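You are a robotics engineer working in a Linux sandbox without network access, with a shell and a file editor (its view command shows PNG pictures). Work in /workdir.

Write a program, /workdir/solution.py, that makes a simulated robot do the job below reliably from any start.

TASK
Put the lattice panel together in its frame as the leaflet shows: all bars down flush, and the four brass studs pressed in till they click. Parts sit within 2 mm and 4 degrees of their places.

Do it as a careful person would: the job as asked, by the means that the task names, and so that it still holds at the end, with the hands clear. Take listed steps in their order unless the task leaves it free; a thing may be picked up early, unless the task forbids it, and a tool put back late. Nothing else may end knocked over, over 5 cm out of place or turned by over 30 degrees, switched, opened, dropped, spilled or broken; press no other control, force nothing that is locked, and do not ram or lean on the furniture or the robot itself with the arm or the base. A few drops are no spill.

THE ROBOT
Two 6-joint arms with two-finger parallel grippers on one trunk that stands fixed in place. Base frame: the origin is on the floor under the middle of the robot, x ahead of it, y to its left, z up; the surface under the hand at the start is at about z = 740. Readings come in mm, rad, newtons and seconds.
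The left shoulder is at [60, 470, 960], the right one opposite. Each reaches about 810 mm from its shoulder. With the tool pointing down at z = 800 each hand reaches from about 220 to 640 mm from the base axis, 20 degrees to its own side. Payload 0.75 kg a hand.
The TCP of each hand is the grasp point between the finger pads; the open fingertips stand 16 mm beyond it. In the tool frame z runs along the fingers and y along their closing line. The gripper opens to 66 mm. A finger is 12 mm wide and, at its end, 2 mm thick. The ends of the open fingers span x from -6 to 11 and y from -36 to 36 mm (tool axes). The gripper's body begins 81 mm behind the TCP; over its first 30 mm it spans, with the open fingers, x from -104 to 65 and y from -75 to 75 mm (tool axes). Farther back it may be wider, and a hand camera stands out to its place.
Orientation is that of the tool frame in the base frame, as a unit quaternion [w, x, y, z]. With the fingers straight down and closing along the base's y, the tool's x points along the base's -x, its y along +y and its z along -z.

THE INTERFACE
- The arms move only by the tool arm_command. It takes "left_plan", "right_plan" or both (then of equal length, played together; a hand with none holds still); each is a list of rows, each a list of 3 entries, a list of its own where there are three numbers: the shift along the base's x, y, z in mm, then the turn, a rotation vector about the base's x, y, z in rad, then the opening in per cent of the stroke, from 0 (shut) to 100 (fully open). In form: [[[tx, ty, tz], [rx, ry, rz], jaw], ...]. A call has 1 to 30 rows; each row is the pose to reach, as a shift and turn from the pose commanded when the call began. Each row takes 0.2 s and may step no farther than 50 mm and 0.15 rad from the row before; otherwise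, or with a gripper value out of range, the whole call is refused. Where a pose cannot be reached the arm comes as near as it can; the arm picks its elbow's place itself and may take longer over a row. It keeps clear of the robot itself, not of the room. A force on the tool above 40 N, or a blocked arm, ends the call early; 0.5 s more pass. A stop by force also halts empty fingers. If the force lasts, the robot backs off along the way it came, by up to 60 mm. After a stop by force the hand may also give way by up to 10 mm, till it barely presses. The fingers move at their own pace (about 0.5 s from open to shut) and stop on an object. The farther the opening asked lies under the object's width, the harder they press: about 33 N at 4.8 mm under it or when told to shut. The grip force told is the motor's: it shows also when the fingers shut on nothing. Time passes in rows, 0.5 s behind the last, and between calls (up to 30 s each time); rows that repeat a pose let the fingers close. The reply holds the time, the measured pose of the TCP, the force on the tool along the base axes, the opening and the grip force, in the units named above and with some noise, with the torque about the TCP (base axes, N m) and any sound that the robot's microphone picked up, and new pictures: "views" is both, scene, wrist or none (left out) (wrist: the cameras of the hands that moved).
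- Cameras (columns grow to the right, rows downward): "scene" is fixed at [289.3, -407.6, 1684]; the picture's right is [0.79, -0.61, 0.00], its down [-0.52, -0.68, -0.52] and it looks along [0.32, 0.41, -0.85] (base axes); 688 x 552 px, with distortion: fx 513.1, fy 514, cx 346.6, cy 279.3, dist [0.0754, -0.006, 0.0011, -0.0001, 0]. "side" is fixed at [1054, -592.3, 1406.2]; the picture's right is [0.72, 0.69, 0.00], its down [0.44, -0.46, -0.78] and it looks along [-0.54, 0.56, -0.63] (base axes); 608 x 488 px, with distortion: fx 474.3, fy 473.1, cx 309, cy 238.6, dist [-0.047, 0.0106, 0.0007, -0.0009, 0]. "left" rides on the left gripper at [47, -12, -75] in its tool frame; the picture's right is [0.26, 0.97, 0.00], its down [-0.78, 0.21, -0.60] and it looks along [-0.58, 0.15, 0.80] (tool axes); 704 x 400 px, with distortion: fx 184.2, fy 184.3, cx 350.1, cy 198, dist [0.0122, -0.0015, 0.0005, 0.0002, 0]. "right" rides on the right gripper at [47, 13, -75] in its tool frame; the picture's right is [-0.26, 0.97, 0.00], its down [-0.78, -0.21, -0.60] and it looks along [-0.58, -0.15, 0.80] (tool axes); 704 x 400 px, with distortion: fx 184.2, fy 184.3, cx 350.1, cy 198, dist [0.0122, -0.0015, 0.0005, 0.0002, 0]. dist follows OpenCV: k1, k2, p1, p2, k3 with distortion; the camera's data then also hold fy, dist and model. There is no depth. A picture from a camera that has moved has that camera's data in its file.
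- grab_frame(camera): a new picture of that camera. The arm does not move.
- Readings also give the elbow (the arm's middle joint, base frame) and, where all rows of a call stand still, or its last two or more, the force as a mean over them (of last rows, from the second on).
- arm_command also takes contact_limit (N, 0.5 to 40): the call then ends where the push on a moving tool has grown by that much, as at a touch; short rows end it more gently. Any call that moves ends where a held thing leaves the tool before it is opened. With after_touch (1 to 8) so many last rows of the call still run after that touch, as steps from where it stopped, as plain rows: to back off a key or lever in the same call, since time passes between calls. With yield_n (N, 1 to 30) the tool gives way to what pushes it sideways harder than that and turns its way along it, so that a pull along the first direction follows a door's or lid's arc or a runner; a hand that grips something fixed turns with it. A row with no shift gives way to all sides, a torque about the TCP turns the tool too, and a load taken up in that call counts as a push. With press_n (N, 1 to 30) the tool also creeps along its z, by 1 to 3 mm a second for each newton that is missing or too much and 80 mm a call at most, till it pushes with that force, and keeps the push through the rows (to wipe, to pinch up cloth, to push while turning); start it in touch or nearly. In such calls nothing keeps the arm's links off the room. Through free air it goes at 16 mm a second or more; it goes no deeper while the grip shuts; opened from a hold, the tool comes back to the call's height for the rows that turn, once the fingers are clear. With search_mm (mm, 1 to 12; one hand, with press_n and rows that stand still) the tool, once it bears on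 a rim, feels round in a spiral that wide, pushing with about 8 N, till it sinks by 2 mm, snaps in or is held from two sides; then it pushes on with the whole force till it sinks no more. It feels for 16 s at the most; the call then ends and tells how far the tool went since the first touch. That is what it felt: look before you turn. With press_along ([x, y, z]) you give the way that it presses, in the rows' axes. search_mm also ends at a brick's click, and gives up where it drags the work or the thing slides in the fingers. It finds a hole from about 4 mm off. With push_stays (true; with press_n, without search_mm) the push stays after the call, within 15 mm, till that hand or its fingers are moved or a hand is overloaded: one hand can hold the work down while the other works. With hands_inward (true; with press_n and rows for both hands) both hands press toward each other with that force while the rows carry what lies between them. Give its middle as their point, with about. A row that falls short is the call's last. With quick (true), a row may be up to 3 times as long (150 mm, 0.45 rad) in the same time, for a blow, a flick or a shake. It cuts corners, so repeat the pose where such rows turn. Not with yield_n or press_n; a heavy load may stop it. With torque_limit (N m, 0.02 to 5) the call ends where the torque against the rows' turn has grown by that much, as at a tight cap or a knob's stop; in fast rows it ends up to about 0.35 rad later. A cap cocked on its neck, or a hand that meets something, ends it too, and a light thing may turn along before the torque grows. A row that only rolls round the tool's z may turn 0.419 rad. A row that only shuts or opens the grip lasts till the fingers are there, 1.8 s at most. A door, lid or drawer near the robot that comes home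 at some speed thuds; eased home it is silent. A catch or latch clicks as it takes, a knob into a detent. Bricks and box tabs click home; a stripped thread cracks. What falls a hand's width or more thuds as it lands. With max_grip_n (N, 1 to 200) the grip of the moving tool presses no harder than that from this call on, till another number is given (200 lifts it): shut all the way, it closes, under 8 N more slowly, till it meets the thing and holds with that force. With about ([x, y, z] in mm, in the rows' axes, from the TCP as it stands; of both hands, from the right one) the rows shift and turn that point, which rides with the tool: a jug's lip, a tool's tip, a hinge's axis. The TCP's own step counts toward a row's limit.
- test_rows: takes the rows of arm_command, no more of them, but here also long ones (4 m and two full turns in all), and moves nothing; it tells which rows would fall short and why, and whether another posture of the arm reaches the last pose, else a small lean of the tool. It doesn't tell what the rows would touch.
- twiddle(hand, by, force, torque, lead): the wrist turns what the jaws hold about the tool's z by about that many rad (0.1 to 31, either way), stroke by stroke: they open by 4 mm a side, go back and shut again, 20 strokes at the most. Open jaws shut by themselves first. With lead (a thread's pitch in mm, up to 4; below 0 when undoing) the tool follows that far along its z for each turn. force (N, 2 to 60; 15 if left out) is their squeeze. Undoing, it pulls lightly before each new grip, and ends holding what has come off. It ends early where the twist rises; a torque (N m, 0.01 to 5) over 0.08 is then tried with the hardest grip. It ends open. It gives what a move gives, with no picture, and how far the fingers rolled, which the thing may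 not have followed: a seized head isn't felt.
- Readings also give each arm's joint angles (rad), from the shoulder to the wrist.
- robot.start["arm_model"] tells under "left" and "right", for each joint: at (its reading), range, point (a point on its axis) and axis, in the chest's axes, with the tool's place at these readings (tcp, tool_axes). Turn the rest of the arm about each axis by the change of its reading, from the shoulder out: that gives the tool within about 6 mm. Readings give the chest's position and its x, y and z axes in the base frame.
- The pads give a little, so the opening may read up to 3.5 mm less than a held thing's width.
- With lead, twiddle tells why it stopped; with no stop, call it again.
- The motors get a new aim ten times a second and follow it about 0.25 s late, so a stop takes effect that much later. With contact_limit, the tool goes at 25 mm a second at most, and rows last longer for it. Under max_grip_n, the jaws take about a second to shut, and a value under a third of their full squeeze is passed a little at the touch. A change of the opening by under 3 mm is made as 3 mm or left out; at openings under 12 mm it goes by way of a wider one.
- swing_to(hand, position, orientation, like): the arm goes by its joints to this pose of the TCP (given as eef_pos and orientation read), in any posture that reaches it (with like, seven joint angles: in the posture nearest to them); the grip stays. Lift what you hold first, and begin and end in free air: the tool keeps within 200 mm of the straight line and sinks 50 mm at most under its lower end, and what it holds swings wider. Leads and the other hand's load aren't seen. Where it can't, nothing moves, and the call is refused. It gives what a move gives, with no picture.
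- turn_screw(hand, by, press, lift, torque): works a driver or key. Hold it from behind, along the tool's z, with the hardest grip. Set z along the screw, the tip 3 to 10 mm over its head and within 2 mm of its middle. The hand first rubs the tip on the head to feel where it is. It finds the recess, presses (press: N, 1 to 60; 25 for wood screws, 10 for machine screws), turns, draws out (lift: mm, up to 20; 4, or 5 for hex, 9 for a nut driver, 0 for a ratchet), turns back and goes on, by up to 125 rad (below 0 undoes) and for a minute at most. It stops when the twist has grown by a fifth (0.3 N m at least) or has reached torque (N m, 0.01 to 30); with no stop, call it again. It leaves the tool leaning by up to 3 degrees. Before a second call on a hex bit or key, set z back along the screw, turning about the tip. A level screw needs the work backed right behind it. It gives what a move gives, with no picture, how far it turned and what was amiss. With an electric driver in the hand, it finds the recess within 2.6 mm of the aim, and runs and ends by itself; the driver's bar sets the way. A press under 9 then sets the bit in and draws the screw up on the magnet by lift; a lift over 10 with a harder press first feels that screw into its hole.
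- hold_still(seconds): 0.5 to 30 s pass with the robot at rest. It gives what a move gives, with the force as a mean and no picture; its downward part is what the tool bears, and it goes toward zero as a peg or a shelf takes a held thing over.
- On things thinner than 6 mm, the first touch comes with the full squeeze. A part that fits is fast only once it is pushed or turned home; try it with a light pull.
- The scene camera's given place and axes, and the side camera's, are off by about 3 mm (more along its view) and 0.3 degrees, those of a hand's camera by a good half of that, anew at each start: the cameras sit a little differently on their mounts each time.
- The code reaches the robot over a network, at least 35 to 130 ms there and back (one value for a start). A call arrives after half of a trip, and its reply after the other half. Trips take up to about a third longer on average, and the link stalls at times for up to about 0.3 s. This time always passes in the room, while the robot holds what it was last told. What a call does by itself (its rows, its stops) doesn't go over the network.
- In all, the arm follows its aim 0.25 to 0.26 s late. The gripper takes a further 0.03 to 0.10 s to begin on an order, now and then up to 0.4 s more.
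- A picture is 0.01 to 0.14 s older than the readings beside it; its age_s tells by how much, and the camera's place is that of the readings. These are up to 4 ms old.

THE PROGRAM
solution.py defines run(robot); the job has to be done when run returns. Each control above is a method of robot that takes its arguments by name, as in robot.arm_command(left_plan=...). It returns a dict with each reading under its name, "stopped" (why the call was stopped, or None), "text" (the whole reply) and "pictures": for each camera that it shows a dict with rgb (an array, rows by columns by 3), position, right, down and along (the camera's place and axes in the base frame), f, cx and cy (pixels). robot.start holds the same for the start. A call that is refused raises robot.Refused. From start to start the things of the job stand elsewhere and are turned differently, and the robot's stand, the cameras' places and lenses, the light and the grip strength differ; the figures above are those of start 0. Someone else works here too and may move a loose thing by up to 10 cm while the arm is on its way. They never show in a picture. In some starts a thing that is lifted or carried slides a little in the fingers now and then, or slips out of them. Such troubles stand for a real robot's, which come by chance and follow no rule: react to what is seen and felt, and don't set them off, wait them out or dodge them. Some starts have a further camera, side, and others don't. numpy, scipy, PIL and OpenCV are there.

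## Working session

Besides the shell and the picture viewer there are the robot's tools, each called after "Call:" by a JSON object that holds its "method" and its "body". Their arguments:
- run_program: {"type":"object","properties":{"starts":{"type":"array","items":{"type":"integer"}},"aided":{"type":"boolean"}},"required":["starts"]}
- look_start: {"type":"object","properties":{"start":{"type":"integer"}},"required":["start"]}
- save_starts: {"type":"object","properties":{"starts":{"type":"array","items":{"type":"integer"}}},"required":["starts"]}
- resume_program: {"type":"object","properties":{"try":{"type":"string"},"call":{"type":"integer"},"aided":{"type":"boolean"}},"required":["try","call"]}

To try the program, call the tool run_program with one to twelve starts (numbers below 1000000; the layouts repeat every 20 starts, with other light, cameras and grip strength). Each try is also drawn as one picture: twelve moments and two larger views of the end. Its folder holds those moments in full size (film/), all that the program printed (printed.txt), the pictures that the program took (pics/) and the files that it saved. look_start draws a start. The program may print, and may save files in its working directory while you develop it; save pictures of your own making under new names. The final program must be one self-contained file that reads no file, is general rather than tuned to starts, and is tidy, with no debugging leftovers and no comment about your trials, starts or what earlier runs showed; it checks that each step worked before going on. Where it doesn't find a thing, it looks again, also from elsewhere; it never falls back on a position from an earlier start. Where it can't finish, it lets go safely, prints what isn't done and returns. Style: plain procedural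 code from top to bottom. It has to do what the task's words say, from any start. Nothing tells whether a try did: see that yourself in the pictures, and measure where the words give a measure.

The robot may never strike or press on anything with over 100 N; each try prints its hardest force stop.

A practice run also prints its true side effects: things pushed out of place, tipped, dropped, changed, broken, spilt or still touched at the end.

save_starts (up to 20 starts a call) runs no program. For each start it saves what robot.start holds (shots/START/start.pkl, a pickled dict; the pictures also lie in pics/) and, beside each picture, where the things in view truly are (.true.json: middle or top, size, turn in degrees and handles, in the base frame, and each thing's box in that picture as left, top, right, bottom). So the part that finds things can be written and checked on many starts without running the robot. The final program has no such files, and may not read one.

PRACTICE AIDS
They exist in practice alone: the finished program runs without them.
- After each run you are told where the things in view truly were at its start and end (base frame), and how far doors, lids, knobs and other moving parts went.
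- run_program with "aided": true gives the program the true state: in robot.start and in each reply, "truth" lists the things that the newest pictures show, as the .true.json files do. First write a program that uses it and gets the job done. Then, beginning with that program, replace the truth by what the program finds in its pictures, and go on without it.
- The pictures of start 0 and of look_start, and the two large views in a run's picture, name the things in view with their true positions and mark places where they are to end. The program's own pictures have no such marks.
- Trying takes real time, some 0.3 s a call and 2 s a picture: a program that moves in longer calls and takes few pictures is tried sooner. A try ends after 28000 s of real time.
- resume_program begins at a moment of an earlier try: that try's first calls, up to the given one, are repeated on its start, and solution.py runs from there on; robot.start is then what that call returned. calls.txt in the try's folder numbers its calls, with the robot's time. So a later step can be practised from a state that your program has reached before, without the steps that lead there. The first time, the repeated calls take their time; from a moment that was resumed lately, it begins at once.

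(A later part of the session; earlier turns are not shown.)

```bash
cd /workdir; cat src/50_plan.py src/55_find.py
```

```text
# ---------------------------------------------------------------- planning

HALF_LENGTH = {"long": INNER[0] + TENON, "short": INNER[1] + TENON, "stud": 0.0}
HOVER = 55.0                    # how high a part is carried over its place
RELEASE = 3.0                   # how high over its seat a part is let go


def resting(kind, roll=0):
    """The pose of a part that lies on the table, rolled over by so many degrees."""
    pose = pose_of([0, 0, 0], turn(X * np.radians(roll)))
    return raised(pose, TABLE_Z - apply(pose, SHAPES[kind]["points"])[:, 2].min())


def upright(pose):
    return pose[2, 2] > 0.995


def hand_pose(tip, heading, lean, roll=0.0):
    """The tool with its fingertips at tip; they point down, ahead by lean and to the left by roll."""
    axes = turn(UP * heading) @ turn(X * roll) @ turn(-Y * lean) @ np.diag([-1.0, 1.0, -1.0])
    return pose_of(tip - TIP * axes[:, 2], axes)


def hand_points(opening):
    """Points along the fingers and round the gripper's body, in the tool's axes."""
    share = (np.linspace(0, 1, 18) ** 1.6)[:, None, None]
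    finger = (FINGER[0][:4] * (1 - share) + FINGER[0][4:] * share).reshape(-1, 3) + [0, opening / 2, 0]
    return np.vstack([finger, finger * [1, -1, 1], block((-110, -20, 70), (-78, 0, 78), (-78,)), block((65,), (-25, 25), (-63,))])


def outline_points(kind):
    shape = SHAPES[kind]
    low, high = shape["low"].min(0), shape["high"].max(0)
    return block(np.linspace(low[0], high[0], 2 + int(high[0] / 6)), (low[1], high[1]), (low[2], high[2]))


def axis_points(part, beyond=0):
    half = HALF_LENGTH[part["kind"]] + beyond
    return apply(part["pose"], np.linspace(-X, X, 1 + int(half)) * half)


def clearance(points, things):
    """The least distance from the points to any of the things."""
    least = 50.0
    for thing in things:
        shape, local = SHAPES[thing["kind"]], apply(inverse(thing["pose"]), points)
        local = local[np.all((local > shape["low"].min(0) - least) & (local < shape["high"].max(0) + least), axis=1), None]
        if len(local):
            least = min(least, np.linalg.norm(np.maximum(shape["low"] - local, local - shape["high"]).clip(0), axis=2).min())
    return least


def side_holds(rolls, depth, costs):
    """Holds across a bar at one of its teeth, which cost more or less from the near end to the far one.

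    A rolled hand tips the bar over to itself as it shuts.
    """
    holds = []
    for k, heading, lean, roll in product(range(-2, 3), (0, np.pi), np.radians(range(0, 41, 5)), np.radians(rolls)):
        ahead, c, s = np.cos(heading), np.cos(roll), abs(np.sin(roll))
        middle = X * (PITCH * k + ahead * (2.4 + 10 * np.sin(lean)))
        tip, opening = middle + UP * (HEIGHT / 2 - depth + 7 * np.sin(lean)), 25.0
        take = pose = hand_pose(tip, heading, lean)
        if roll:
            side = Y * ahead * np.sign(roll)
            normal = side * c + UP * s
            lower = middle - side * (WIDTH / 2 + 2) + UP * (HEIGHT / 2 - depth + 2 * s + 7 * np.sin(lean) * c)
            opening = WIDTH / 2 * c + HEIGHT / 2 * s + 3 - lower @ normal
            take = hand_pose(lower + normal * opening / 2, heading, lean, roll)
            pose = hand_pose(tip + UP * 10 * s, heading, lean)
        holds.append({"take": take, "pose": pose, "opening": opening, "width": WIDTH, "across": Y, "pads": X * PITCH * k,
                      "cost": costs[2 + round(k * ahead)] + ((lean - 0.3) / 0.3) ** 2 + (roll / 0.25) ** 2 + 2 * bool(roll)})
    return holds


def tooth_holds():
    """Holds along a long bar, with a finger in the notch on either side of a tooth."""
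    holds = []
    for k, heading, lean in product(range(-2, 3), (np.pi / 2, -np.pi / 2), np.radians(range(10, 41, 5))):
        pose = hand_pose(X * PITCH * k + Y * np.sin(heading) * (1 + 7 * np.cos(lean)) + UP * (1.5 + 7 * np.sin(lean)), heading, lean)
        holds.append({"take": pose, "pose": pose, "opening": PITCH - NOTCH + 6, "width": PITCH - NOTCH, "across": X,
                      "pads": X * PITCH * k + UP * 6, "cost": 3 + 0.4 * k * k + ((lean - 0.3) / 0.3) ** 2})
    return holds


def head_holds():
    """Holds on the head of a stud from all sides. Up to a lean of 60 degrees the fingers leave its underside free."""
    holds = []
    for heading, lean in product(np.radians(range(0, 360, 15)), np.radians([*range(-170, -40, 10), *range(-40, 60, 5), *range(60, 181, 10)])):
        pose = hand_pose(UP * 5, heading, lean) @ pose_of([-2, 0, 4])
        if abs(lean) < 1.1:
            pose = raised(pose, 2 - apply(pose, FINGER[0][:4])[:, 2].min())
        holds.append({"take": pose, "pose": pose, "opening": 2 * HEAD_RADIUS + 9, "width": 2 * HEAD_RADIUS, "across": pose[:3, 1],
                      "pads": UP * 6, "cost": min(((lean - 0.3) / 0.3) ** 2, 5 + abs(lean))})
    return holds


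def turning_holds(out):
    """Holds on a tooth of a fallen bar, whose teeth point to out: from all sides, but clear of the bar's back."""
    holds, blade = [], np.linspace(FINGER[0][:4], FINGER[0][4:], 140).reshape(-1, 3) * [1, 0, 1]
    for k, heading, lean, depth in product(range(-2, 3), (np.pi / 2, -np.pi / 2), np.radians(range(-170, 181, 10)), (3, -3)):
        pose = hand_pose(X * PITCH * k + 6 * out, heading, lean) @ pose_of([-2, 0, depth])
        points = apply(pose, blade)
        if pose[:3, 2] @ out < 0.7:
            pose = pose_of(out * max(0, 1 - (points[np.abs(points[:, 1]) < WIDTH / 2 + 1] @ out).min())) @ pose
            holds.append({"take": pose, "pose": pose, "opening": PITCH - NOTCH + 6, "width": PITCH - NOTCH, "across": X,
                          "pads": X * PITCH * k + 6 * out, "cost": 3 + 0.6 * k * k - 0.4 * depth})
    return holds


def fetching_holds(kind, roll, height):
    """Holds from above on a part that lies rolled over, with the fingertips this high over the table."""
    holds, rest = [], resting(kind, roll)
    sides, steps = apply(rest, SHAPES[kind]["points"])[:, 1], range(-2, 3) if HALF_LENGTH[kind] else [0]
    for k, heading, lean in product(steps, (0, np.pi), np.radians((10, 25, 35, 45))):
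        tip = [PITCH * k + np.cos(heading) * (2.4 + 7 * np.sin(lean)), (sides.min() + sides.max()) / 2, TABLE_Z + height + 7 * np.sin(lean)]
        pose = inverse(rest) @ hand_pose(tip, heading, lean)
        holds.append({"take": pose, "pose": pose, "opening": np.ptp(sides) + 10, "width": np.ptp(sides), "across": rest[1, :3],
                      "pads": X * PITCH * k, "cost": (4 if HALF_LENGTH[kind] else 12) + 0.6 * k * k + ((lean - 0.3) / 0.3) ** 2})
    return holds


HOLDS = {"long": side_holds([0], 21, (1, 0.3, 0, 1.3, 3)) + tooth_holds(), "short": side_holds([0], 17, (0, 3, 3, 4, 5)), "stud": head_holds()}
ROUGH_HOLDS = {kind: side_holds([-35, -25, -15, 0, 15, 25, 35], 21, (1, 0.3, 0, 1.3, 3)) * (kind != "stud") for kind in HOLDS}
FALLEN_HOLDS = {kind: turning_holds(out) + fetching_holds(kind, 90, 3) + fetching_holds(kind, 180, 11) for kind, out in (("long", UP), ("short", -UP))}
FALLEN_HOLDS["stud"] = HOLDS["stud"] + fetching_holds("stud", STUD_TILT, 1.5)

# How far rolled over a fallen part is let go on the table, in degrees, and what that costs. It then tips on by itself.
TUMBLES = {"long": {10: 20, 20: 22, 90: 50, 105: 53, 135: 55, 180: 80}, "stud": {STUD_TILT: 20, 90: 35, 105: 45, 180: 80}}
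TUMBLES["short"] = TUMBLES["long"]


def strain(arm, tool, things, opening):
    """What it costs to work at this pose of the tool: little when it is well in reach and clear of the things."""
    shoulder = arm["points"][1] + arm["errors"][6:9]
    stretch = max(length(tool[:3, 3] + UP * rise - tool[:3, 2] * arm["forearm"] - shoulder) for rise in (0, HOVER))
    joints = solve(arm, tool) if stretch < 592 else None
    if joints is None or joints[4] < 0.3 or abs(joints[5]) > 2.6:
        return np.inf
    points = apply(tool, hand_points(opening))
    room = min(clearance(points, things), 5 * (points[:, 2].min() - TABLE_Z))
    return np.inf if room < 0.5 else (max(0, stretch - 567) / 7) ** 2 + max(0, 5 - room) + 6 * max(0, 0.6 - joints[4]) + 0.1 * joints[5] ** 2


def best_carry(arms, things, part, places, holds):
    """The cheapest way for one hand to take the part to one of the places: (cost, arm, hold, place)."""
    others = [thing for thing in things if thing is not part]
    best, least = (np.inf, None, None, None), min([np.inf] + [extra for extra, _ in places])
    for hold, arm in product(sorted(holds, key=lambda hold: hold["cost"]), arms):
        if hold["cost"] + least < best[0]:
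            cost = hold["cost"] + strain(arm, part["pose"] @ hold["take"], others, hold["opening"])
            for extra, place in places:
                if cost + extra < best[0]:
                    total = cost + extra + strain(arm, raised(place, RELEASE) @ hold["pose"], others, hold["width"] + 7)
                    best = (total, arm, hold, place) if total < best[0] else best
    return best


def turned_ways(kind, place, cost=0.0):
    """All the ways round that a part may lie at a place, each with a cost."""
    return [(cost, nudged(place, np.r_[0, 0, 0, UP * yaw])) for yaw in np.radians(range(0, 360, 15 if kind == "stud" else 180))]


def holes_of(frame):
    return [frame @ pose_of(corner) for corner in block(*[(half, -half) for half in INNER + RAIL / 2], (HEIGHT / 2,))]


def table_places(things, part, roll=0):
    """Free places on the table between the robot and the frame, for a part that is rolled over by so many degrees."""
    ground, others = raised(things[0]["pose"], -things[0]["pose"][2, 3]), [thing for thing in things if thing is not part]
    places = [ground @ pose_of([x, -INNER[1] - RAIL - gap, 0]) @ resting(part["kind"], roll) for gap in (55, 90, 125, 160) for x in (0, 50, -50, 100)]
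    return [place for place in places if clearance(apply(place, outline_points(part["kind"])), others) > 22][:10 if roll else 4]


def relay_places(things, part):
    """Free places to stand a part on its way: a stud in a hole, a bar on the table."""
    others = [thing for thing in things[1:] if thing is not part]
    holes = [hole for hole in holes_of(things[0]["pose"]) if clearance(apply(hole, [UP * HEAD_HEIGHT / 2]), others) > 5]
    return holes if part["kind"] == "stud" else table_places(things, part)


def plan_carry(arms, things, part, slot):
    """The next carry on a part's way to its slot: (cost, arm, hold, place, last).

    It goes straight there or to a relay; a fallen part may first have to be turned over on the table.
    """
    kind, others = part["kind"], [thing for thing in things if thing is not part]
    best = (np.inf, None, None, None, False)
    if kind == "stud" or upright(part["pose"]):
        best = best_carry(arms, things, part, turned_ways(kind, slot), HOLDS[kind]) + (True,)
        onward = []
        for place in relay_places(things, part) if best[0] > 9 else []:
            cost = best_carry(arms, others, {"pose": place}, turned_ways(kind, slot), HOLDS[kind])[0]
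            onward += turned_ways(kind, place, 6 + cost)
        relay = best_carry(arms, things, part, onward, HOLDS[kind] + ROUGH_HOLDS[kind]) + (False,)
        best = relay if relay[0] < best[0] else best
    if best[0] > 30 and not upright(part["pose"]):
        onward = [way for roll, cost in TUMBLES[kind].items() for rank, place in enumerate(table_places(things, part, roll))
                  for way in turned_ways(kind, place, cost + 0.3 * rank)]
        tumble = best_carry(arms, things, part, onward, FALLEN_HOLDS[kind]) + (False,)
        best = tumble if tumble[0] < best[0] else best
    return best


def withdrawn(arm, tool, rise, back):
    toward = (arm["points"][1] - tool[:3, 3]) * [1, 0.5, 0]
    return pose_of(tool[:3, 3] + UP * rise + toward * back / length(toward), tool[:3, :3])


def oversteps(things, points):
    """How far points lie too low over the parts, too near the robot's trunk, and too near the leaflet."""
    x, y, z = apply(inverse(things[0]["pose"]), points).T if things else np.zeros((3, 1))
    leaflet = y - INNER[1] - RAIL - 20 - 0.35 * z - 2 * (np.abs(x) - 290).clip(0)
    return np.array([TABLE_Z + HOVER - 10 - points[:, 2].min(), 130 - points[:, 0].min(), leaflet.max()])


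def travel(arm, things, goal, opening=None):
    """Go to a pose over the table by a way on which the hand and its load stay clear. Tells whether it got there."""
    load = [apply(thing["grip"], outline_points(thing["kind"])) for thing in things if thing["state"] == "held"]
    points = np.vstack([hand_points(STROKE)] + load)
    too_low = oversteps(things, apply(tool_pose(arm), points))[0]
    if too_low > 2:
        move(arm, raised(tool_pose(arm), too_low + 8), speed=15)
    start = tool_pose(arm)
    allowed = np.max([oversteps(things, apply(pose, points)) for pose in (start, goal)], axis=0).clip(0) + 3
    for rise, back in ((0, 0), (0, 50), (25, 15), (25, 80), (55, 40), (55, 130), (90, 90), (90, 200), (150, 150)):
        vias = [solve(arm, withdrawn(arm, pose, rise, back)) for pose in (start, goal)] if rise or back else []
        path = [joints for joints in vias if joints is not None] + [solve(arm, goal)]
        if path[-1] is not None:
            way = np.vstack([np.linspace(a, b, 14) for a, b in zip([arm["joints"]] + path, path)])
            if all(np.all(oversteps(things, apply(tool_pose(arm, joints), points)) < allowed) for joints in way):
                return drive(arm, path, opening=opening)
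    return False


def park(arm, things):
    """Fold the arm away to its own side."""
    shoulder = arm["points"][1]
    rest = hand_pose([shoulder[0] + 190, 0.95 * shoulder[1], TABLE_Z + 170], 0.0, 0.0)
    return length(difference(tool_pose(arm), rest)[:3]) < 40 or travel(arm, things, rest)


# ---------------------------------------------------------------- finding things

CELL = 2.0
AREA = np.dstack(np.meshgrid(np.arange(170, 900, CELL), np.arange(-600, 640, CELL)))    # the table within reach
COUNTS = {"long": len(LONG_PLACES), "short": len(SHORT_PLACES), "stud": len(HOLDER_PLACES)}
TOP_TONES = {"frame": (-0.2, 0.48), "long": (0.15, 0.7), "short": (0.55, 0.38)}
ON_TABLE = spread_in(np.eye(3), (3, 3, 0, 0, 0, 0.03))


def brass_of(camera):
    """The pixels that show brass, which is yellower than any of the woods, or a highlight on it."""
    red, green, blue = camera["image"].transpose(2, 0, 1)
    yellow = green - blue - 0.6 * (red - green).clip(0) > 0.068 * (red + green + blue + 0.3)
    highlight = (green > camera["glare"][1] * 0.93) & (cv2.dilate(yellow.astype(np.uint8), np.ones((7, 7))) > 0)
    return ((yellow | highlight) & ~camera["hidden"]).astype(np.float32)


def likeness(camera, kind, level):
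    """For each cell of the area: how much the picture shows the colour of this kind at that level."""
    pixels = project(camera, apply(inverse(camera["pose"]), np.dstack([AREA, np.full(AREA.shape[:2], level)])))
    if kind == "stud":
        like = sample(brass_of(camera), pixels)
    else:
        like = np.exp(-0.5 * (((tone(sample(camera["image"], pixels)) - TOP_TONES[kind]) / 0.22) ** 2).sum(2))
    return (like * in_view(camera, pixels)).astype(np.float32)


def top_view(kind, poses):
    """The level of some parts' tops, and weights that count for these tops and against a band round them."""
    reach = int(max(np.abs(apply(pose, SHAPES[kind]["points"])[:, :2]).sum(1).max() for pose in poses) / CELL) + 5
    cells, depth = CELL * np.arange(-reach, reach + 1), 12 if kind == "stud" else 2
    far = cast(UP * (TABLE_Z + 1e4), block(cells, cells, (-1e4,)), [{"kind": kind, "pose": pose} for pose in poses])[0]
    heights = 1e4 * (1 - far).reshape(len(cells), -1).T
    top = (heights > heights.max() - depth).astype(np.float32)
    band = cv2.dilate(top, np.ones((7, 7), np.uint8)) - top
    return TABLE_Z + heights.max() - depth / 3, top / top.sum() - band / band.sum()


def sightings(camera, kind, poses, count):
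    """Shifts and turns on the table that bring these parts to where the picture looks most like them: (score, pose)."""
    level, weights = top_view(kind, poses)
    like, middle = likeness(camera, kind, level), (len(weights) - 1) / 2
    best, yaws = np.zeros_like(like), np.zeros_like(like)
    for yaw in np.arange(0, 180 if abs(poses[0][2, 2]) > 0.9 else 360, 2.5):
        turned = cv2.warpAffine(weights, cv2.getRotationMatrix2D((middle, middle), -yaw, 1), weights.shape)
        score = cv2.filter2D(like, -1, turned, borderType=cv2.BORDER_CONSTANT)
        yaws[score > best], best = yaw, np.maximum(best, score)
    peaks = np.argwhere((best > 0.25) & (best == cv2.dilate(best, np.ones((9, 9), np.uint8))))
    peaks = sorted(map(tuple, peaks), key=lambda peak: -best[peak])[:count]
    return [(best[peak], flat_pose(*AREA[peak], 0, np.radians(yaws[peak]))) for peak in peaks]


def missing(things, kind):
    return COUNTS[kind] - sum(thing["kind"] == kind for thing in things)


def find_frame(camera, things):
    """Put the frame first among the things, its y pointing away from the robot."""
    for _, place in sightings(camera, "frame", [resting("frame")], 3):
        pose = place @ resting("frame") @ flat_pose(0, 0, 0, np.pi * (place[0, 1] < 0))
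        frame = refit(camera, [], {"kind": "frame", "state": "fixed"}, [pose], ON_TABLE)
        if frame["match"] > 0.45:
            return things.append(frame)


def find_holder(camera, things):
    """Find the holder by the row of studs that stand in it."""
    top = pose_of(UP * (TABLE_Z + HOLDER_HEIGHT))
    row = [top @ pose_of(X * x) for x in HOLDER_PLACES]
    for score, place in sightings(camera, "stud", row, 1):
        guesses = [nudged(place @ top, np.r_[shift, 0, 0, 0]) for shift in block((-7, 0, 7), (-7, 0, 7), (0,))]
        holder = refit(camera, things, {"kind": "holder", "state": "loose"}, guesses, ON_TABLE, (3, 2, 2))
        if score > 0.45 and holder["match"] > 0.45:
            things += [holder] + [{"kind": "stud", "state": "loose", "pose": holder["pose"] @ pose_of(X * x)} for x in HOLDER_PLACES]


def find_bars(camera, things, kind):
    """Add the bars that lie on the table and are not known yet: upright, unless another way up suits clearly better."""
    bars = []
    for roll in (0, 90, 180):
        rest = resting(kind, roll)
        for _, place in sightings(camera, kind, [rest], 14):
            if clearance(axis_points({"kind": kind, "pose": place @ rest}), things) > 2:
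                bar = refit(camera, things, {"kind": kind, "state": "loose"}, [place @ rest], ON_TABLE, (3, 2, 2))
                bars += [bar] * bool(bar["match"] > 0.55 and bar["seen"] > 25)
    for bar in sorted(bars, key=lambda bar: -bar["match"] * bar["seen"] / (bar["seen"] + 20) - 0.05 * upright(bar["pose"])):
        if missing(things, kind) and clearance(axis_points(bar), things) > 4:
            things.append(bar)


def find_all(camera, things):
    """Add whatever the picture shows of the frame, the holder and the bars that are not known yet."""
    if not things:
        find_frame(camera, things)
    if things and not any(thing["kind"] == "holder" for thing in things):
        find_holder(camera, things)
    for kind in ("short", "long"):
        if things and missing(things, kind):
            find_bars(camera, things, kind)


def ray_at(camera, ray, level):
    return camera["pose"][:3, 3] + ray * (level - camera["pose"][2, 3]) / ray[2]


def off_ray(camera, ray, pose):
    """How far the head of a stud at this pose is from a ray of the camera."""
    return length(np.cross(apply(pose, UP * HEAD_HEIGHT / 2) - camera["pose"][:3, 3], ray)) / length(ray)


def across_ray(camera, ray):
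    """Two steps across the ray that each move it by a millimetre near the table."""
    return np.linalg.svd(ray[None])[2][1:] * ray[2] / (TABLE_Z + 15 - camera["pose"][2, 3])


def stray_brass(camera, things):
    """Rays to the brass patches of a stud's size that no known stud accounts for, the fullest first."""
    lens, found = np.vstack([np.c_[np.diag(camera["focal"]), camera["centre"]], UP]), []
    patches = cv2.morphologyEx(brass_of(camera).astype(np.uint8), cv2.MORPH_OPEN, np.ones((3, 3)))
    for outline in cv2.findContours(patches, cv2.RETR_EXTERNAL, cv2.CHAIN_APPROX_NONE)[0]:
        rays = cv2.convertPointsToHomogeneous(cv2.undistortPoints(outline.astype(float), lens, np.array(camera["dist"])))[:, 0]
        rays = rays @ camera["pose"][:3, :3].T / np.linalg.norm(rays, axis=1)[:, None]
        ray = (rays.min(0) + rays.max(0)) / 2
        spot = ray_at(camera, ray, TABLE_Z + 15)[:2]
        narrow, wide = sorted(cv2.minAreaRect((rays @ np.linalg.pinv(across_ray(camera, ray))).astype(np.float32))[1])
        known = any(thing["kind"] == "stud" and off_ray(camera, ray, thing["pose"]) < 14 for thing in things)
        if ray[2] < 0 and 7 < narrow and wide < 45 and np.all((spot > AREA[0, 0]) & (spot < AREA[-1, -1])) and not known:
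            found.append((-narrow, tuple(ray)))
    return [np.array(ray) for _, ray in sorted(found)]


def stud_guesses(camera, things, ray):
    """The ways a stud may lie along the ray: on the table or on top of a thing."""
    rests = [flat_pose(0, 0, 0, yaw) @ resting("stud", roll) for roll in (STUD_TILT, 90) for yaw in np.radians(range(0, 360, 20))]
    guesses = []
    for rise in (0, HOLDER_HEIGHT, HEIGHT):
        spot = ray_at(camera, ray, TABLE_Z + rise + HEAD_RADIUS)
        depths = cast(spot + UP * 1e3, block((-5, 0, 5), (-5, 0, 5), (-1e3,)), things)[0] * 1e3 - 1e3
        if np.any(np.abs(depths - HEAD_RADIUS) < 2):
            guesses += [pose_of(np.r_[spot[:2] - 3 * rest[:2, 2], rise]) @ rest for rest in rests + [resting("stud", 180)]]
    return guesses


def stud_near(camera, things, spot, believed=()):
    """The unknown stud that a close picture shows near the spot, or None. Its outline must cover the brass pixels."""
    rays = [ray for ray in stray_brass(camera, things) if off_ray(camera, ray, pose_of(spot)) < 45]
    if not rays:
        return None
    ray, eye = rays[0], camera["pose"][:3, 3]
    holes = holes_of(things[0]["pose"]) + [thing["pose"] @ pose_of(X * x) for thing in things if thing["kind"] == "holder" for x in HOLDER_PLACES]
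    guesses = [(0.12, raised(hole, PROUD / 2), spread_in(np.eye(3), (1, 1, 2, 0, 0, 0))) for hole in holes if off_ray(camera, ray, hole) < 8]
    guesses += [(0.03, pose, LYING_STUD) for pose in believed] + [(0, pose, LYING_STUD) for pose in stud_guesses(camera, things, ray)]
    bundle = ray + block(np.arange(-24, 25), np.arange(-24, 25), (0,))[:, :2] @ across_ray(camera, ray)
    pixels = project(camera, bundle @ camera["pose"][:3, :3])
    bundle, pixels = bundle[in_view(camera, pixels)], pixels[in_view(camera, pixels)]
    brass, backdrop = sample(brass_of(camera), pixels[None])[0], cast(eye, bundle, things)[0]
    best = (0.62, None)
    for favour, guess, spread in guesses:
        stud = refit(camera, things, {"kind": "stud", "state": "loose"}, [guess], spread, (5, 3, 2, 2))
        covered = cast(eye, bundle, [stud])[0] < backdrop
        score = favour + np.minimum(covered, brass).sum() / np.maximum(covered, brass).sum().clip(1)
        best = (score, stud) if score > best[0] else best
    return best[1]


def viewpoints(arm, things):
    """Poses of the tool from which its camera overlooks the frame and the table on its own side."""
    side, middle = np.sign(arm["points"][1][1]), things[0]["pose"][:3, 3] if things else [560, 0, TABLE_Z]
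    views = ((-120, 110, 130, -30, 10), (-60, 100, 75, -90, 25), (-60, 220, 75, -10, 25), (-150, 330, 170, 0, 10), (-300, 130, 170, -20, 0))
    return [hand_pose(np.add(middle, [x, side * y, z]), side * np.radians(heading), np.radians(lean)) for x, y, z, heading, lean in views]


def make_way(arms, things, busy=None):
    return all([park(arm, things) for arm in arms if arm is not busy])


def displaced(camera, things, thing, beyond=0):
    """Whether the picture shows bare table along the top of a loose bar, or wood beyond its ends."""
    if thing["kind"] not in ("long", "short") or thing["state"] != "loose":
        return False
    eye, points = camera["pose"][:3, 3], axis_points(thing, beyond) + UP * (WIDTH / 2 + 3 * abs(thing["pose"][2, 2]))
    pixels = project(camera, apply(inverse(camera["pose"]), points))
    rgb = sample(camera["image"], pixels[None])[0]
    brightness, redness = tone(rgb).T
    bare = (np.abs(brightness) < 0.35) & (redness < 0.15) & np.all(rgb < camera["glare"], axis=1)
    wrong = np.where(cast(eye, points - eye, things)[1] < 0, (redness > 0.3) & (beyond > 0), bare)
    return np.sum(wrong & in_view(camera, pixels)) > 6


def search(arms, things, camera):
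    """Add the things that the picture shows; where it hints at a stud, look there closely."""
    find_all(camera, things)
    for hint in stray_brass(camera, things)[:3] if any(thing["kind"] == "holder" for thing in things) else []:
        spot = ray_at(camera, hint, TABLE_Z + 15)
        if missing(things, "stud"):
            arm, _ = reach_over(arms, things, [spot + UP * 20, spot + UP * 35 - X * 50], STROKE)
            stud = arm and stud_near(look(arm, things), things, spot)
            things += [stud] if stud else []


def survey(arms, things):
    """Check the things in the fixed camera's picture, and find those that are not known."""
    make_way(arms, things)
    camera = camera_of(arms[0]["robot"].grab_frame(camera="scene")["pictures"]["scene"])
    things[:] = [thing for thing in things if not displaced(camera, things, thing)]
    search(arms, things, camera)


def look_round(arms, things):
    """Look with the hands' cameras, while things are missing or an arm has not yet learnt its errors."""
    for arm in arms:
        for view in viewpoints(arm, things):
            wanted = arm["good looks"] < 3 or any(missing(things, kind) for kind in COUNTS)
            if wanted and make_way(arms, things, arm) and travel(arm, things, view, STROKE / 2):
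                search(arms, things, look(arm, things))
```

```bash
cd /workdir; cat src/60_bars.py src/70_studs.py src/80_main.py
```

```text
# ---------------------------------------------------------------- taking and setting down

def lift(arm):
    move(arm, raised(tool_pose(arm), 22), speed=12)
    move(arm, raised(tool_pose(arm), HOVER - 22), speed=20)


def holding(arm, part):
    return abs(arm["gap"] - part["hold"]["width"] + 0.9) < 2.5


def forget(things, part):
    things[:] = [thing for thing in things if thing is not part]


def sight(arm, things, part):
    """Look at the part from over it. Tells whether it is there, turned as it was believed to be.

    A bar that seems to have been moved is doubted, once, for the fixed camera to see where it is.
    """
    believed, camera = part["pose"], look(arm, things)
    if part["kind"] == "stud" and not upright(believed):
        found = stud_near(camera, [thing for thing in things if thing is not part], believed[:3, 3], [part["pose"]])
        part.update(found or {})
    else:
        found = make_sure(camera, things, part)
    if not found:
        forget(things, part)
        return False
    change = difference(part["pose"], believed)
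    shifted = part["kind"] != "stud" and length(change[:3]) > 7
    part["doubted"] = not part.get("doubted") and (shifted or displaced(camera, things, part, 40))
    return not part["doubted"] and length(change[3:]) < 0.3


def take(arm, things, part, hold):
    """Pick the part up. Tells whether it is now in the hand."""
    if not (travel(arm, things, raised(part["pose"] @ hold["take"], HOVER), hold["opening"]) and sight(arm, things, part)):
        return False
    place, goal = part["pose"], part["pose"] @ hold["take"]
    above = raised(goal @ pose_of(-8 * UP), 16)
    move(arm, above, speed=25)
    settle(arm, above, place, (3, 1.2, 3))
    move(arm, goal, speed=15)
    settle(arm, goal, place, (1.2, 1.0, 1.2))
    grip(arm, 0)
    part.update(arm=arm, hold=hold, grip=inverse(hold["pose"]) @ inverse(tool_pose(arm)) @ goal)
    if holding(arm, part):
        part["state"] = "held"
    else:
        grip(arm, hold["opening"])
    lift(arm)
    return part["state"] == "held" and holding(arm, part)


def carry(arm, things, part, place):
    """Bring the held part over the place and see how it sits in the fingers."""
    in_hand = inverse(part["grip"])
    if not (travel(arm, things, raised(place, HOVER) @ in_hand) and holding(arm, part)):
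        return False
    move(arm, raised(place, 38) @ in_hand, speed=16)
    make_sure(look(arm, things), things, part)
    return holding(arm, part)


def let_go(arm, part, pose):
    """Open the hand a little and draw it up; out of the notches of a bar that was turned, it first draws back."""
    grip(arm, part["hold"]["width"] + 7)
    if not upright(pose):
        move(arm, tool_pose(arm) @ pose_of(-15 * UP), speed=4, force=TOUCH)
    part.update(state="loose", pose=pose)
    lift(arm)
    return True


def put_down(arm, things, part, place):
    """Set the held part on the table. One that is not upright may tip on, and has to be found again."""
    in_hand = inverse(part["grip"])
    move(arm, raised(place, 12) @ in_hand, speed=20)
    settle(arm, raised(place, 12) @ in_hand, place, (4, 4, 3), HALF_LENGTH[part["kind"]])
    done = move(arm, raised(place, -1) @ in_hand, speed=6, force=TOUCH) and holding(arm, part) and let_go(arm, part, place)
    if done and not upright(place):
        forget(things, part)
    return done


# ---------------------------------------------------------------- the bars

# Heights in a dip: of the leading end at first and once it is in, and of the trailing end meanwhile.
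DIPS = {"long": (19, 2, 25), "short": (25, 6, 42)}


def slanted(slot, half, heights, shift=0.0):
    """A bar over its slot with its two ends (at -half and at half) at these heights, shifted along itself."""
    return slot @ pose_of([shift, 0, np.mean(heights)], turn(Y * np.arcsin((heights[0] - heights[1]) / (2 * half))))


def end_offsets(bar, slot):
    """How far aside of its seat and how high over it the two ends of a bar are."""
    return apply(inverse(slot) @ bar["pose"], np.array([-X, X]) * HALF_LENGTH[bar["kind"]])[:, 1:].T


def rocked(arm, tool, pivot, angle):
    """The tool turned by the wrist alone, so that a point in its axes stays where it is."""
    wrist = -UP * arm["forearm"]
    return tool @ pose_of(wrist, turn((pivot - wrist) * angle / length(pivot - wrist))) @ pose_of(-wrist)


def dip(arm, bar, slot, sway):
    """Wiggle one end of the bar into its pocket, slide it against the pocket's back and wiggle the other end in.

    A long bar goes in with the end far from the fingers first; a short one with the near end, so that
    the crossings guide the rest of it one after the other.
    """
    half, far = HALF_LENGTH[bar["kind"]], 1 if bar["hold"]["pads"][0] + 20 * bar["hold"]["pose"][0, 0] < 0 else -1
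    end, (first, low, high) = far if bar["kind"] == "long" else -far, DIPS[bar["kind"]]
    leading, trailing = apply(bar["grip"], np.array([X, -X]) * end * half)
    stairs = list(zip(np.linspace(16, 7, 8), sway * np.array([0, 1, -1, 1, -1, 1, -1, 0])))
    push = 2.5 * end * slot[:3, 0]

    def goal(heights, shift):
        return slanted(slot, half, heights[::-end], end * shift) @ inverse(bar["grip"])

    move(arm, goal((first, high + 3), -4), speed=12)
    settle(arm, goal((first, high + 3), -4), slot, (1.5, 1.2, 2.5), half)
    way = [rocked(arm, goal((height, high), -4), trailing, angle) for height, angle in stairs]
    move(arm, *way, goal((low, high), -4), speed=2.4, force=TOUCH)
    move(arm, goal((low, high), 0), speed=2, force=push)
    shift = np.clip(end * (inverse(slot) @ tool_pose(arm) @ bar["grip"])[0, 3], -2, 2)
    way = [rocked(arm, goal((low + 1, height), shift), leading, angle) for height, angle in stairs]
    move(arm, *way, goal((1, 2), shift), speed=2.4, force=push)
    move(arm, goal((0, 0), shift), speed=2, force=TOUCH)


def pivoted(arm, part, angle):
    """The held part's pose if it has turned between the pads."""
    pads = apply(part["grip"], part["hold"]["pads"])
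    return tool_pose(arm) @ pose_of(pads, turn(Y * angle)) @ pose_of(-pads) @ part["grip"]


def check_grip(arm, things, part):
    """See how the held part sits in the fingers after a touch that may have turned it."""
    camera = look(arm, things)
    found = refit(camera, things, part, [pivoted(arm, part, angle) for angle in (0, -0.03, 0.03, -0.065, 0.065)], spread_of(part))
    if found["match"] > 0.4:
        part.update(pose=found["pose"], grip=inverse(tool_pose(arm)) @ found["pose"])


def seat_bar(arm, things, bar, slot):
    """Lower the held bar into its slot. Tells whether both ends have entered; if not, the bar is lifted clear again."""
    for sway in (0.018, -0.024, 0.028):
        dip(arm, bar, slot, sway)
        check_grip(arm, things, bar)
        asides, heights = end_offsets(bar, slot)
        if holding(arm, bar) and np.all((heights < 8) | (heights < HEIGHT / 2 - 0.7) & (np.abs(asides) < CHAMFER)):
            return True
        move(arm, raised(tool_pose(arm), 24), speed=12)
        if not holding(arm, bar) or length(difference(bar["grip"], inverse(bar["hold"]["pose"]))[3:]) > 0.1:
            break
    return False


def inspect(arms, things, bar, slot):
    """Look from the side at a bar that lies in or on its slot: the heights of its ends; None if no hand sees it there."""
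    half = HALF_LENGTH[bar["kind"]]
    guesses = [slanted(slot, half, heights) for heights in product((0, HEIGHT / 2), repeat=2)]
    for arm in sorted(arms, key=lambda arm: length(difference(tool_pose(arm), slot)[:3])):
        heading = -np.sign(arm["points"][1][1]) * np.radians(50)
        view = hand_pose(slot[:3, 3] + turn(UP * heading) @ [-80, 0, 105], heading, np.radians(35))
        if make_way(arms, things, arm) and travel(arm, things, view):
            found = refit(look(arm, things), things, bar, guesses, spread_in(slot[:3, :3], (0.5, 0.3, 2, 0, 0.015, 0.002)))
            if found["match"] > 0.45:
                bar["pose"] = found["pose"]
                return end_offsets(bar, slot)[1]
    return None


# ---------------------------------------------------------------- the studs

def seat_stud(arm, things, stud, hole):
    """Lower the held stud till its pin is in the hole. Tells whether it went in; if not, it is lifted clear again."""
    for aside in np.array([0 * X, 0 * X, X, Y, -X, -Y]) * 0.8:
        over, entered, down = (hole @ pose_of(aside + UP * height) @ inverse(stud["grip"]) for height in (PIN_LENGTH + 4, 7, RELEASE))
        move(arm, over, speed=12)
        settle(arm, over, raised(hole, 4), (0.8, 0.8, 2))
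        move(arm, entered, speed=4, force=TOUCH)
        if (tool_pose(arm) @ stud["grip"])[2, 3] - hole[2, 3] < PIN_LENGTH - 3.5:
            move(arm, down, speed=4, force=TOUCH)
            if holding(arm, stud) and (tool_pose(arm) @ stud["grip"])[2, 3] - hole[2, 3] < 8:
                return True
        move(arm, raised(hole, 30) @ inverse(stud["grip"]), speed=8)
        if not holding(arm, stud):
            break
        make_sure(look(arm, things), things, stud)
    return False


# ---------------------------------------------------------------- pressing home

def pressing_pose(arm, things, spot):
    """The best pose in which the shut fingertips touch the spot from above: (cost, pose)."""
    ray, best = spot - arm["points"][1], (np.inf, None)
    for lean in np.radians(range(10, 47, 4)):
        pose = hand_pose(spot, np.arctan2(ray[1], ray[0]), lean) @ pose_of(-7 * X)
        cost = strain(arm, raised(pose, 6), things, 0) + (lean / 0.3) ** 2
        best = (cost, pose) if cost < best[0] else best
    return best


def reach_over(arms, things, spots, opening=0):
    """Bring the fingertips over the first of the spots that a hand reaches: that arm, and its pose to touch the spot."""
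    for spot in spots:
        _, goal, arm = min((pressing_pose(arm, things, spot) + (arm,) for arm in arms), key=lambda choice: choice[0])
        if goal is not None and make_way(arms, things, arm) and travel(arm, things, raised(goal, 40), opening):
            return arm, goal
    return None, None


def press(arm, goal, forces):
    """Touch down at the goal and push harder step by step, keeping the fingertips on the spot. Tells whether it clicked."""
    clicks, spot = arm["clicks"], apply(goal, UP * TIP)
    move(arm, raised(goal, 4), speed=15)
    settle(arm, raised(goal, 4), pose_of(spot), (1, 1, 2))
    move(arm, raised(goal, -1), speed=3, force=TOUCH)
    joints, back = arm["joints"], np.zeros(3)
    for force in forces:
        push = effort(arm, joints, back - UP * force)
        played = send(arm, [joints - sag(arm, joints) + push + 0.7 * push.clip(-FRICTION, FRICTION)] * 3)
        slip = (apply(tool_pose(arm), UP * TIP) - spot) * [1, 1, 0]
        if arm["clicks"] > clicks or not played or length(slip) > 6:
            break
        back -= 0.8 * slip
    send(arm, [joints - sag(arm, joints)] * 2)
    lift(arm)
    return arm["clicks"] > clicks


def finish_bar(arms, things, bar, slot):
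    """See that a bar in its slot is flush, and press its higher end down if it is not. Tells whether it is."""
    for presses in range(3):
        heights = inspect(arms, things, bar, slot)
        if heights is None:
            forget(things, bar)
            return False
        if heights.max() < (3 if presses else 1.8):
            return True
        if presses == 2 or heights.max() > HEIGHT / 2 + 3:
            return False
        way = np.sign(heights[1] - heights[0]) * PITCH * X
        teeth_in = np.arange(HALF_LENGTH[bar["kind"]] // PITCH, -1, -1)
        arm, goal = reach_over(arms, things, apply(bar["pose"], np.outer(teeth_in, way) + UP * HEIGHT / 2))
        if arm:
            look(arm, things)
            press(arm, goal, (5, 10, 15))


def finish_stud(arms, things, stud, hole):
    """Press a stud that stands in its hole till it clicks. Tells whether it is home."""
    for presses in range(3):
        arm, goal = reach_over(arms, things, [apply(hole, UP * (PROUD + HEAD_HEIGHT))])
        if arm is None:
            return False
        guesses = [raised(hole, height) for height in (0, PROUD, 8)]
        found = refit(look(arm, things), things, stud, guesses, spread_in(np.eye(3), (0.3, 0.3, 2, 0, 0, 0)))
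        if found["match"] < 0.45:
            forget(things, stud)
            return False
        height = found["pose"][2, 3] - hole[2, 3]
        if presses and height < 0.45 * PROUD or press(arm, raised(goal, max(height - PROUD, 0)), range(8, 41, 4)):
            return True
    return False


# ---------------------------------------------------------------- the job

def slots_of(things):
    """The places to fill, in order.

    Short bars start in the middle, and a second round sees that they are all still flush. The studs go
    first to the holes that are far from them.
    """
    frame, studs = things[0]["pose"], [thing["pose"][:3, 3] for thing in things if thing["kind"] == "stud"] or [np.zeros(3)]
    slots = [("long", frame @ flat_pose(0, y, 0, 0)) for y in LONG_PLACES]
    slots += [("short", frame @ flat_pose(x, 0, 0, np.pi / 2)) for x in SHORT_PLACES[[3, 2, 1, 0, 4, 5, 5, 4, 3, 2, 1, 0]]]
    return slots + [("stud", hole) for hole in sorted(holes_of(frame), key=lambda hole: -length(hole[:3, 3] - studs[-1] * [0, 1, 1]))]


def lower_into(arm, things, part, place, last):
    """Set the held part down at the place and let go. Tells whether it got there."""
    if not carry(arm, things, part, place):
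        return False
    if part["kind"] == "stud" and upright(place):
        return seat_stud(arm, things, part, place) and let_go(arm, part, raised(place, PROUD))
    if last:
        return seat_bar(arm, things, part, place) and let_go(arm, part, place)
    return put_down(arm, things, part, place)


def set_aside(arm, things, part, origin):
    """Free the hand of a part that could not be placed: at a relay, where it came from, or straight down."""
    others = [thing for thing in things if thing is not part]
    places = [way for place in relay_places(things, part) + [origin] for _, way in turned_ways(part["kind"], place)]
    places.sort(key=lambda place: strain(arm, raised(place, RELEASE) @ inverse(part["grip"]), others, part["hold"]["width"] + 7))
    for place in places[:3]:
        if holding(arm, part) and lower_into(arm, things, part, place, False):
            return
    if holding(arm, part):
        points = apply(tool_pose(arm) @ part["grip"], outline_points(part["kind"]))
        drop = next(d for d in range(1000) if points[:, 2].min() - d < TABLE_Z or clearance(points - UP * d, others) < 1)
        move(arm, raised(tool_pose(arm), -drop), speed=8, force=TOUCH)
    let_go(arm, part, tool_pose(arm) @ part["grip"])
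    forget(things, part)


def bring(arms, things, kind, slot):
    """Take a loose part one carry nearer to the slot. One that lies in the way, on the frame, goes first."""
    parts = [thing for thing in things if thing["kind"] == kind and thing["state"] == "loose"]
    in_the_way = [part for part in parts if kind != "stud" and clearance(axis_points(part), things[:1]) < HEIGHT]
    plans = [plan_carry(arms, things, part, slot) + (part,) for part in in_the_way or parts]
    _, arm, hold, place, last, part = min(plans + [(1e3, None, None, None, None, None)], key=lambda plan: plan[0])
    if arm is None:
        look_round(arms, things)
    elif make_way(arms, things, arm):
        origin = part["pose"]
        if not (take(arm, things, part, hold) and lower_into(arm, things, part, place, last)):
            hold["cost"] += 0.5
        if part["state"] == "held":
            set_aside(arm, things, part, origin)


def finish(arms, things, kind, slot):
    """If a part lies in the slot, see that it is home there. Tells whether it is."""
    for part in things:
        offset = inverse(slot) @ part["pose"]
        if part["kind"] == kind and length(offset[:2, 3]) < 5 and offset[2, 2] > 0.95 and (kind == "stud" or abs(offset[0, 0]) > 0.99):
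            part["state"] = "loose"
            if (finish_stud if kind == "stud" else finish_bar)(arms, things, part, slot):
                part.update(state="home", pose=slot)
            return part["state"] == "home"
    return False


def fill(arms, things, kind, slot):
    """Bring a part of this kind home in the slot, carry by carry. Tells whether that was done."""
    for _ in range(10):
        if finish(arms, things, kind, slot):
            return True
        survey(arms, things)
        bring(arms, things, kind, slot)
    return finish(arms, things, kind, slot)


def run(robot):
    arms, things = [arm_of(robot, hand) for hand in HANDS], []
    for arm in arms:
        take_control(arm)
    survey(arms, things)
    look_round(arms, things)
    done = bool(things) and all(fill(arms, things, kind, slot) for kind, slot in slots_of(things))
    make_way(arms, things)
    if done:
        print("Done: all bars are flush and the four studs have clicked.")
    else:
        home = [thing["kind"] for thing in things if thing["state"] == "home"]
        left = [COUNTS[kind] - home.count(kind) for kind in ("long", "short", "stud")]
        print("Not done: {} long bars, {} short bars and {} studs are not home.".format(*left))
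```

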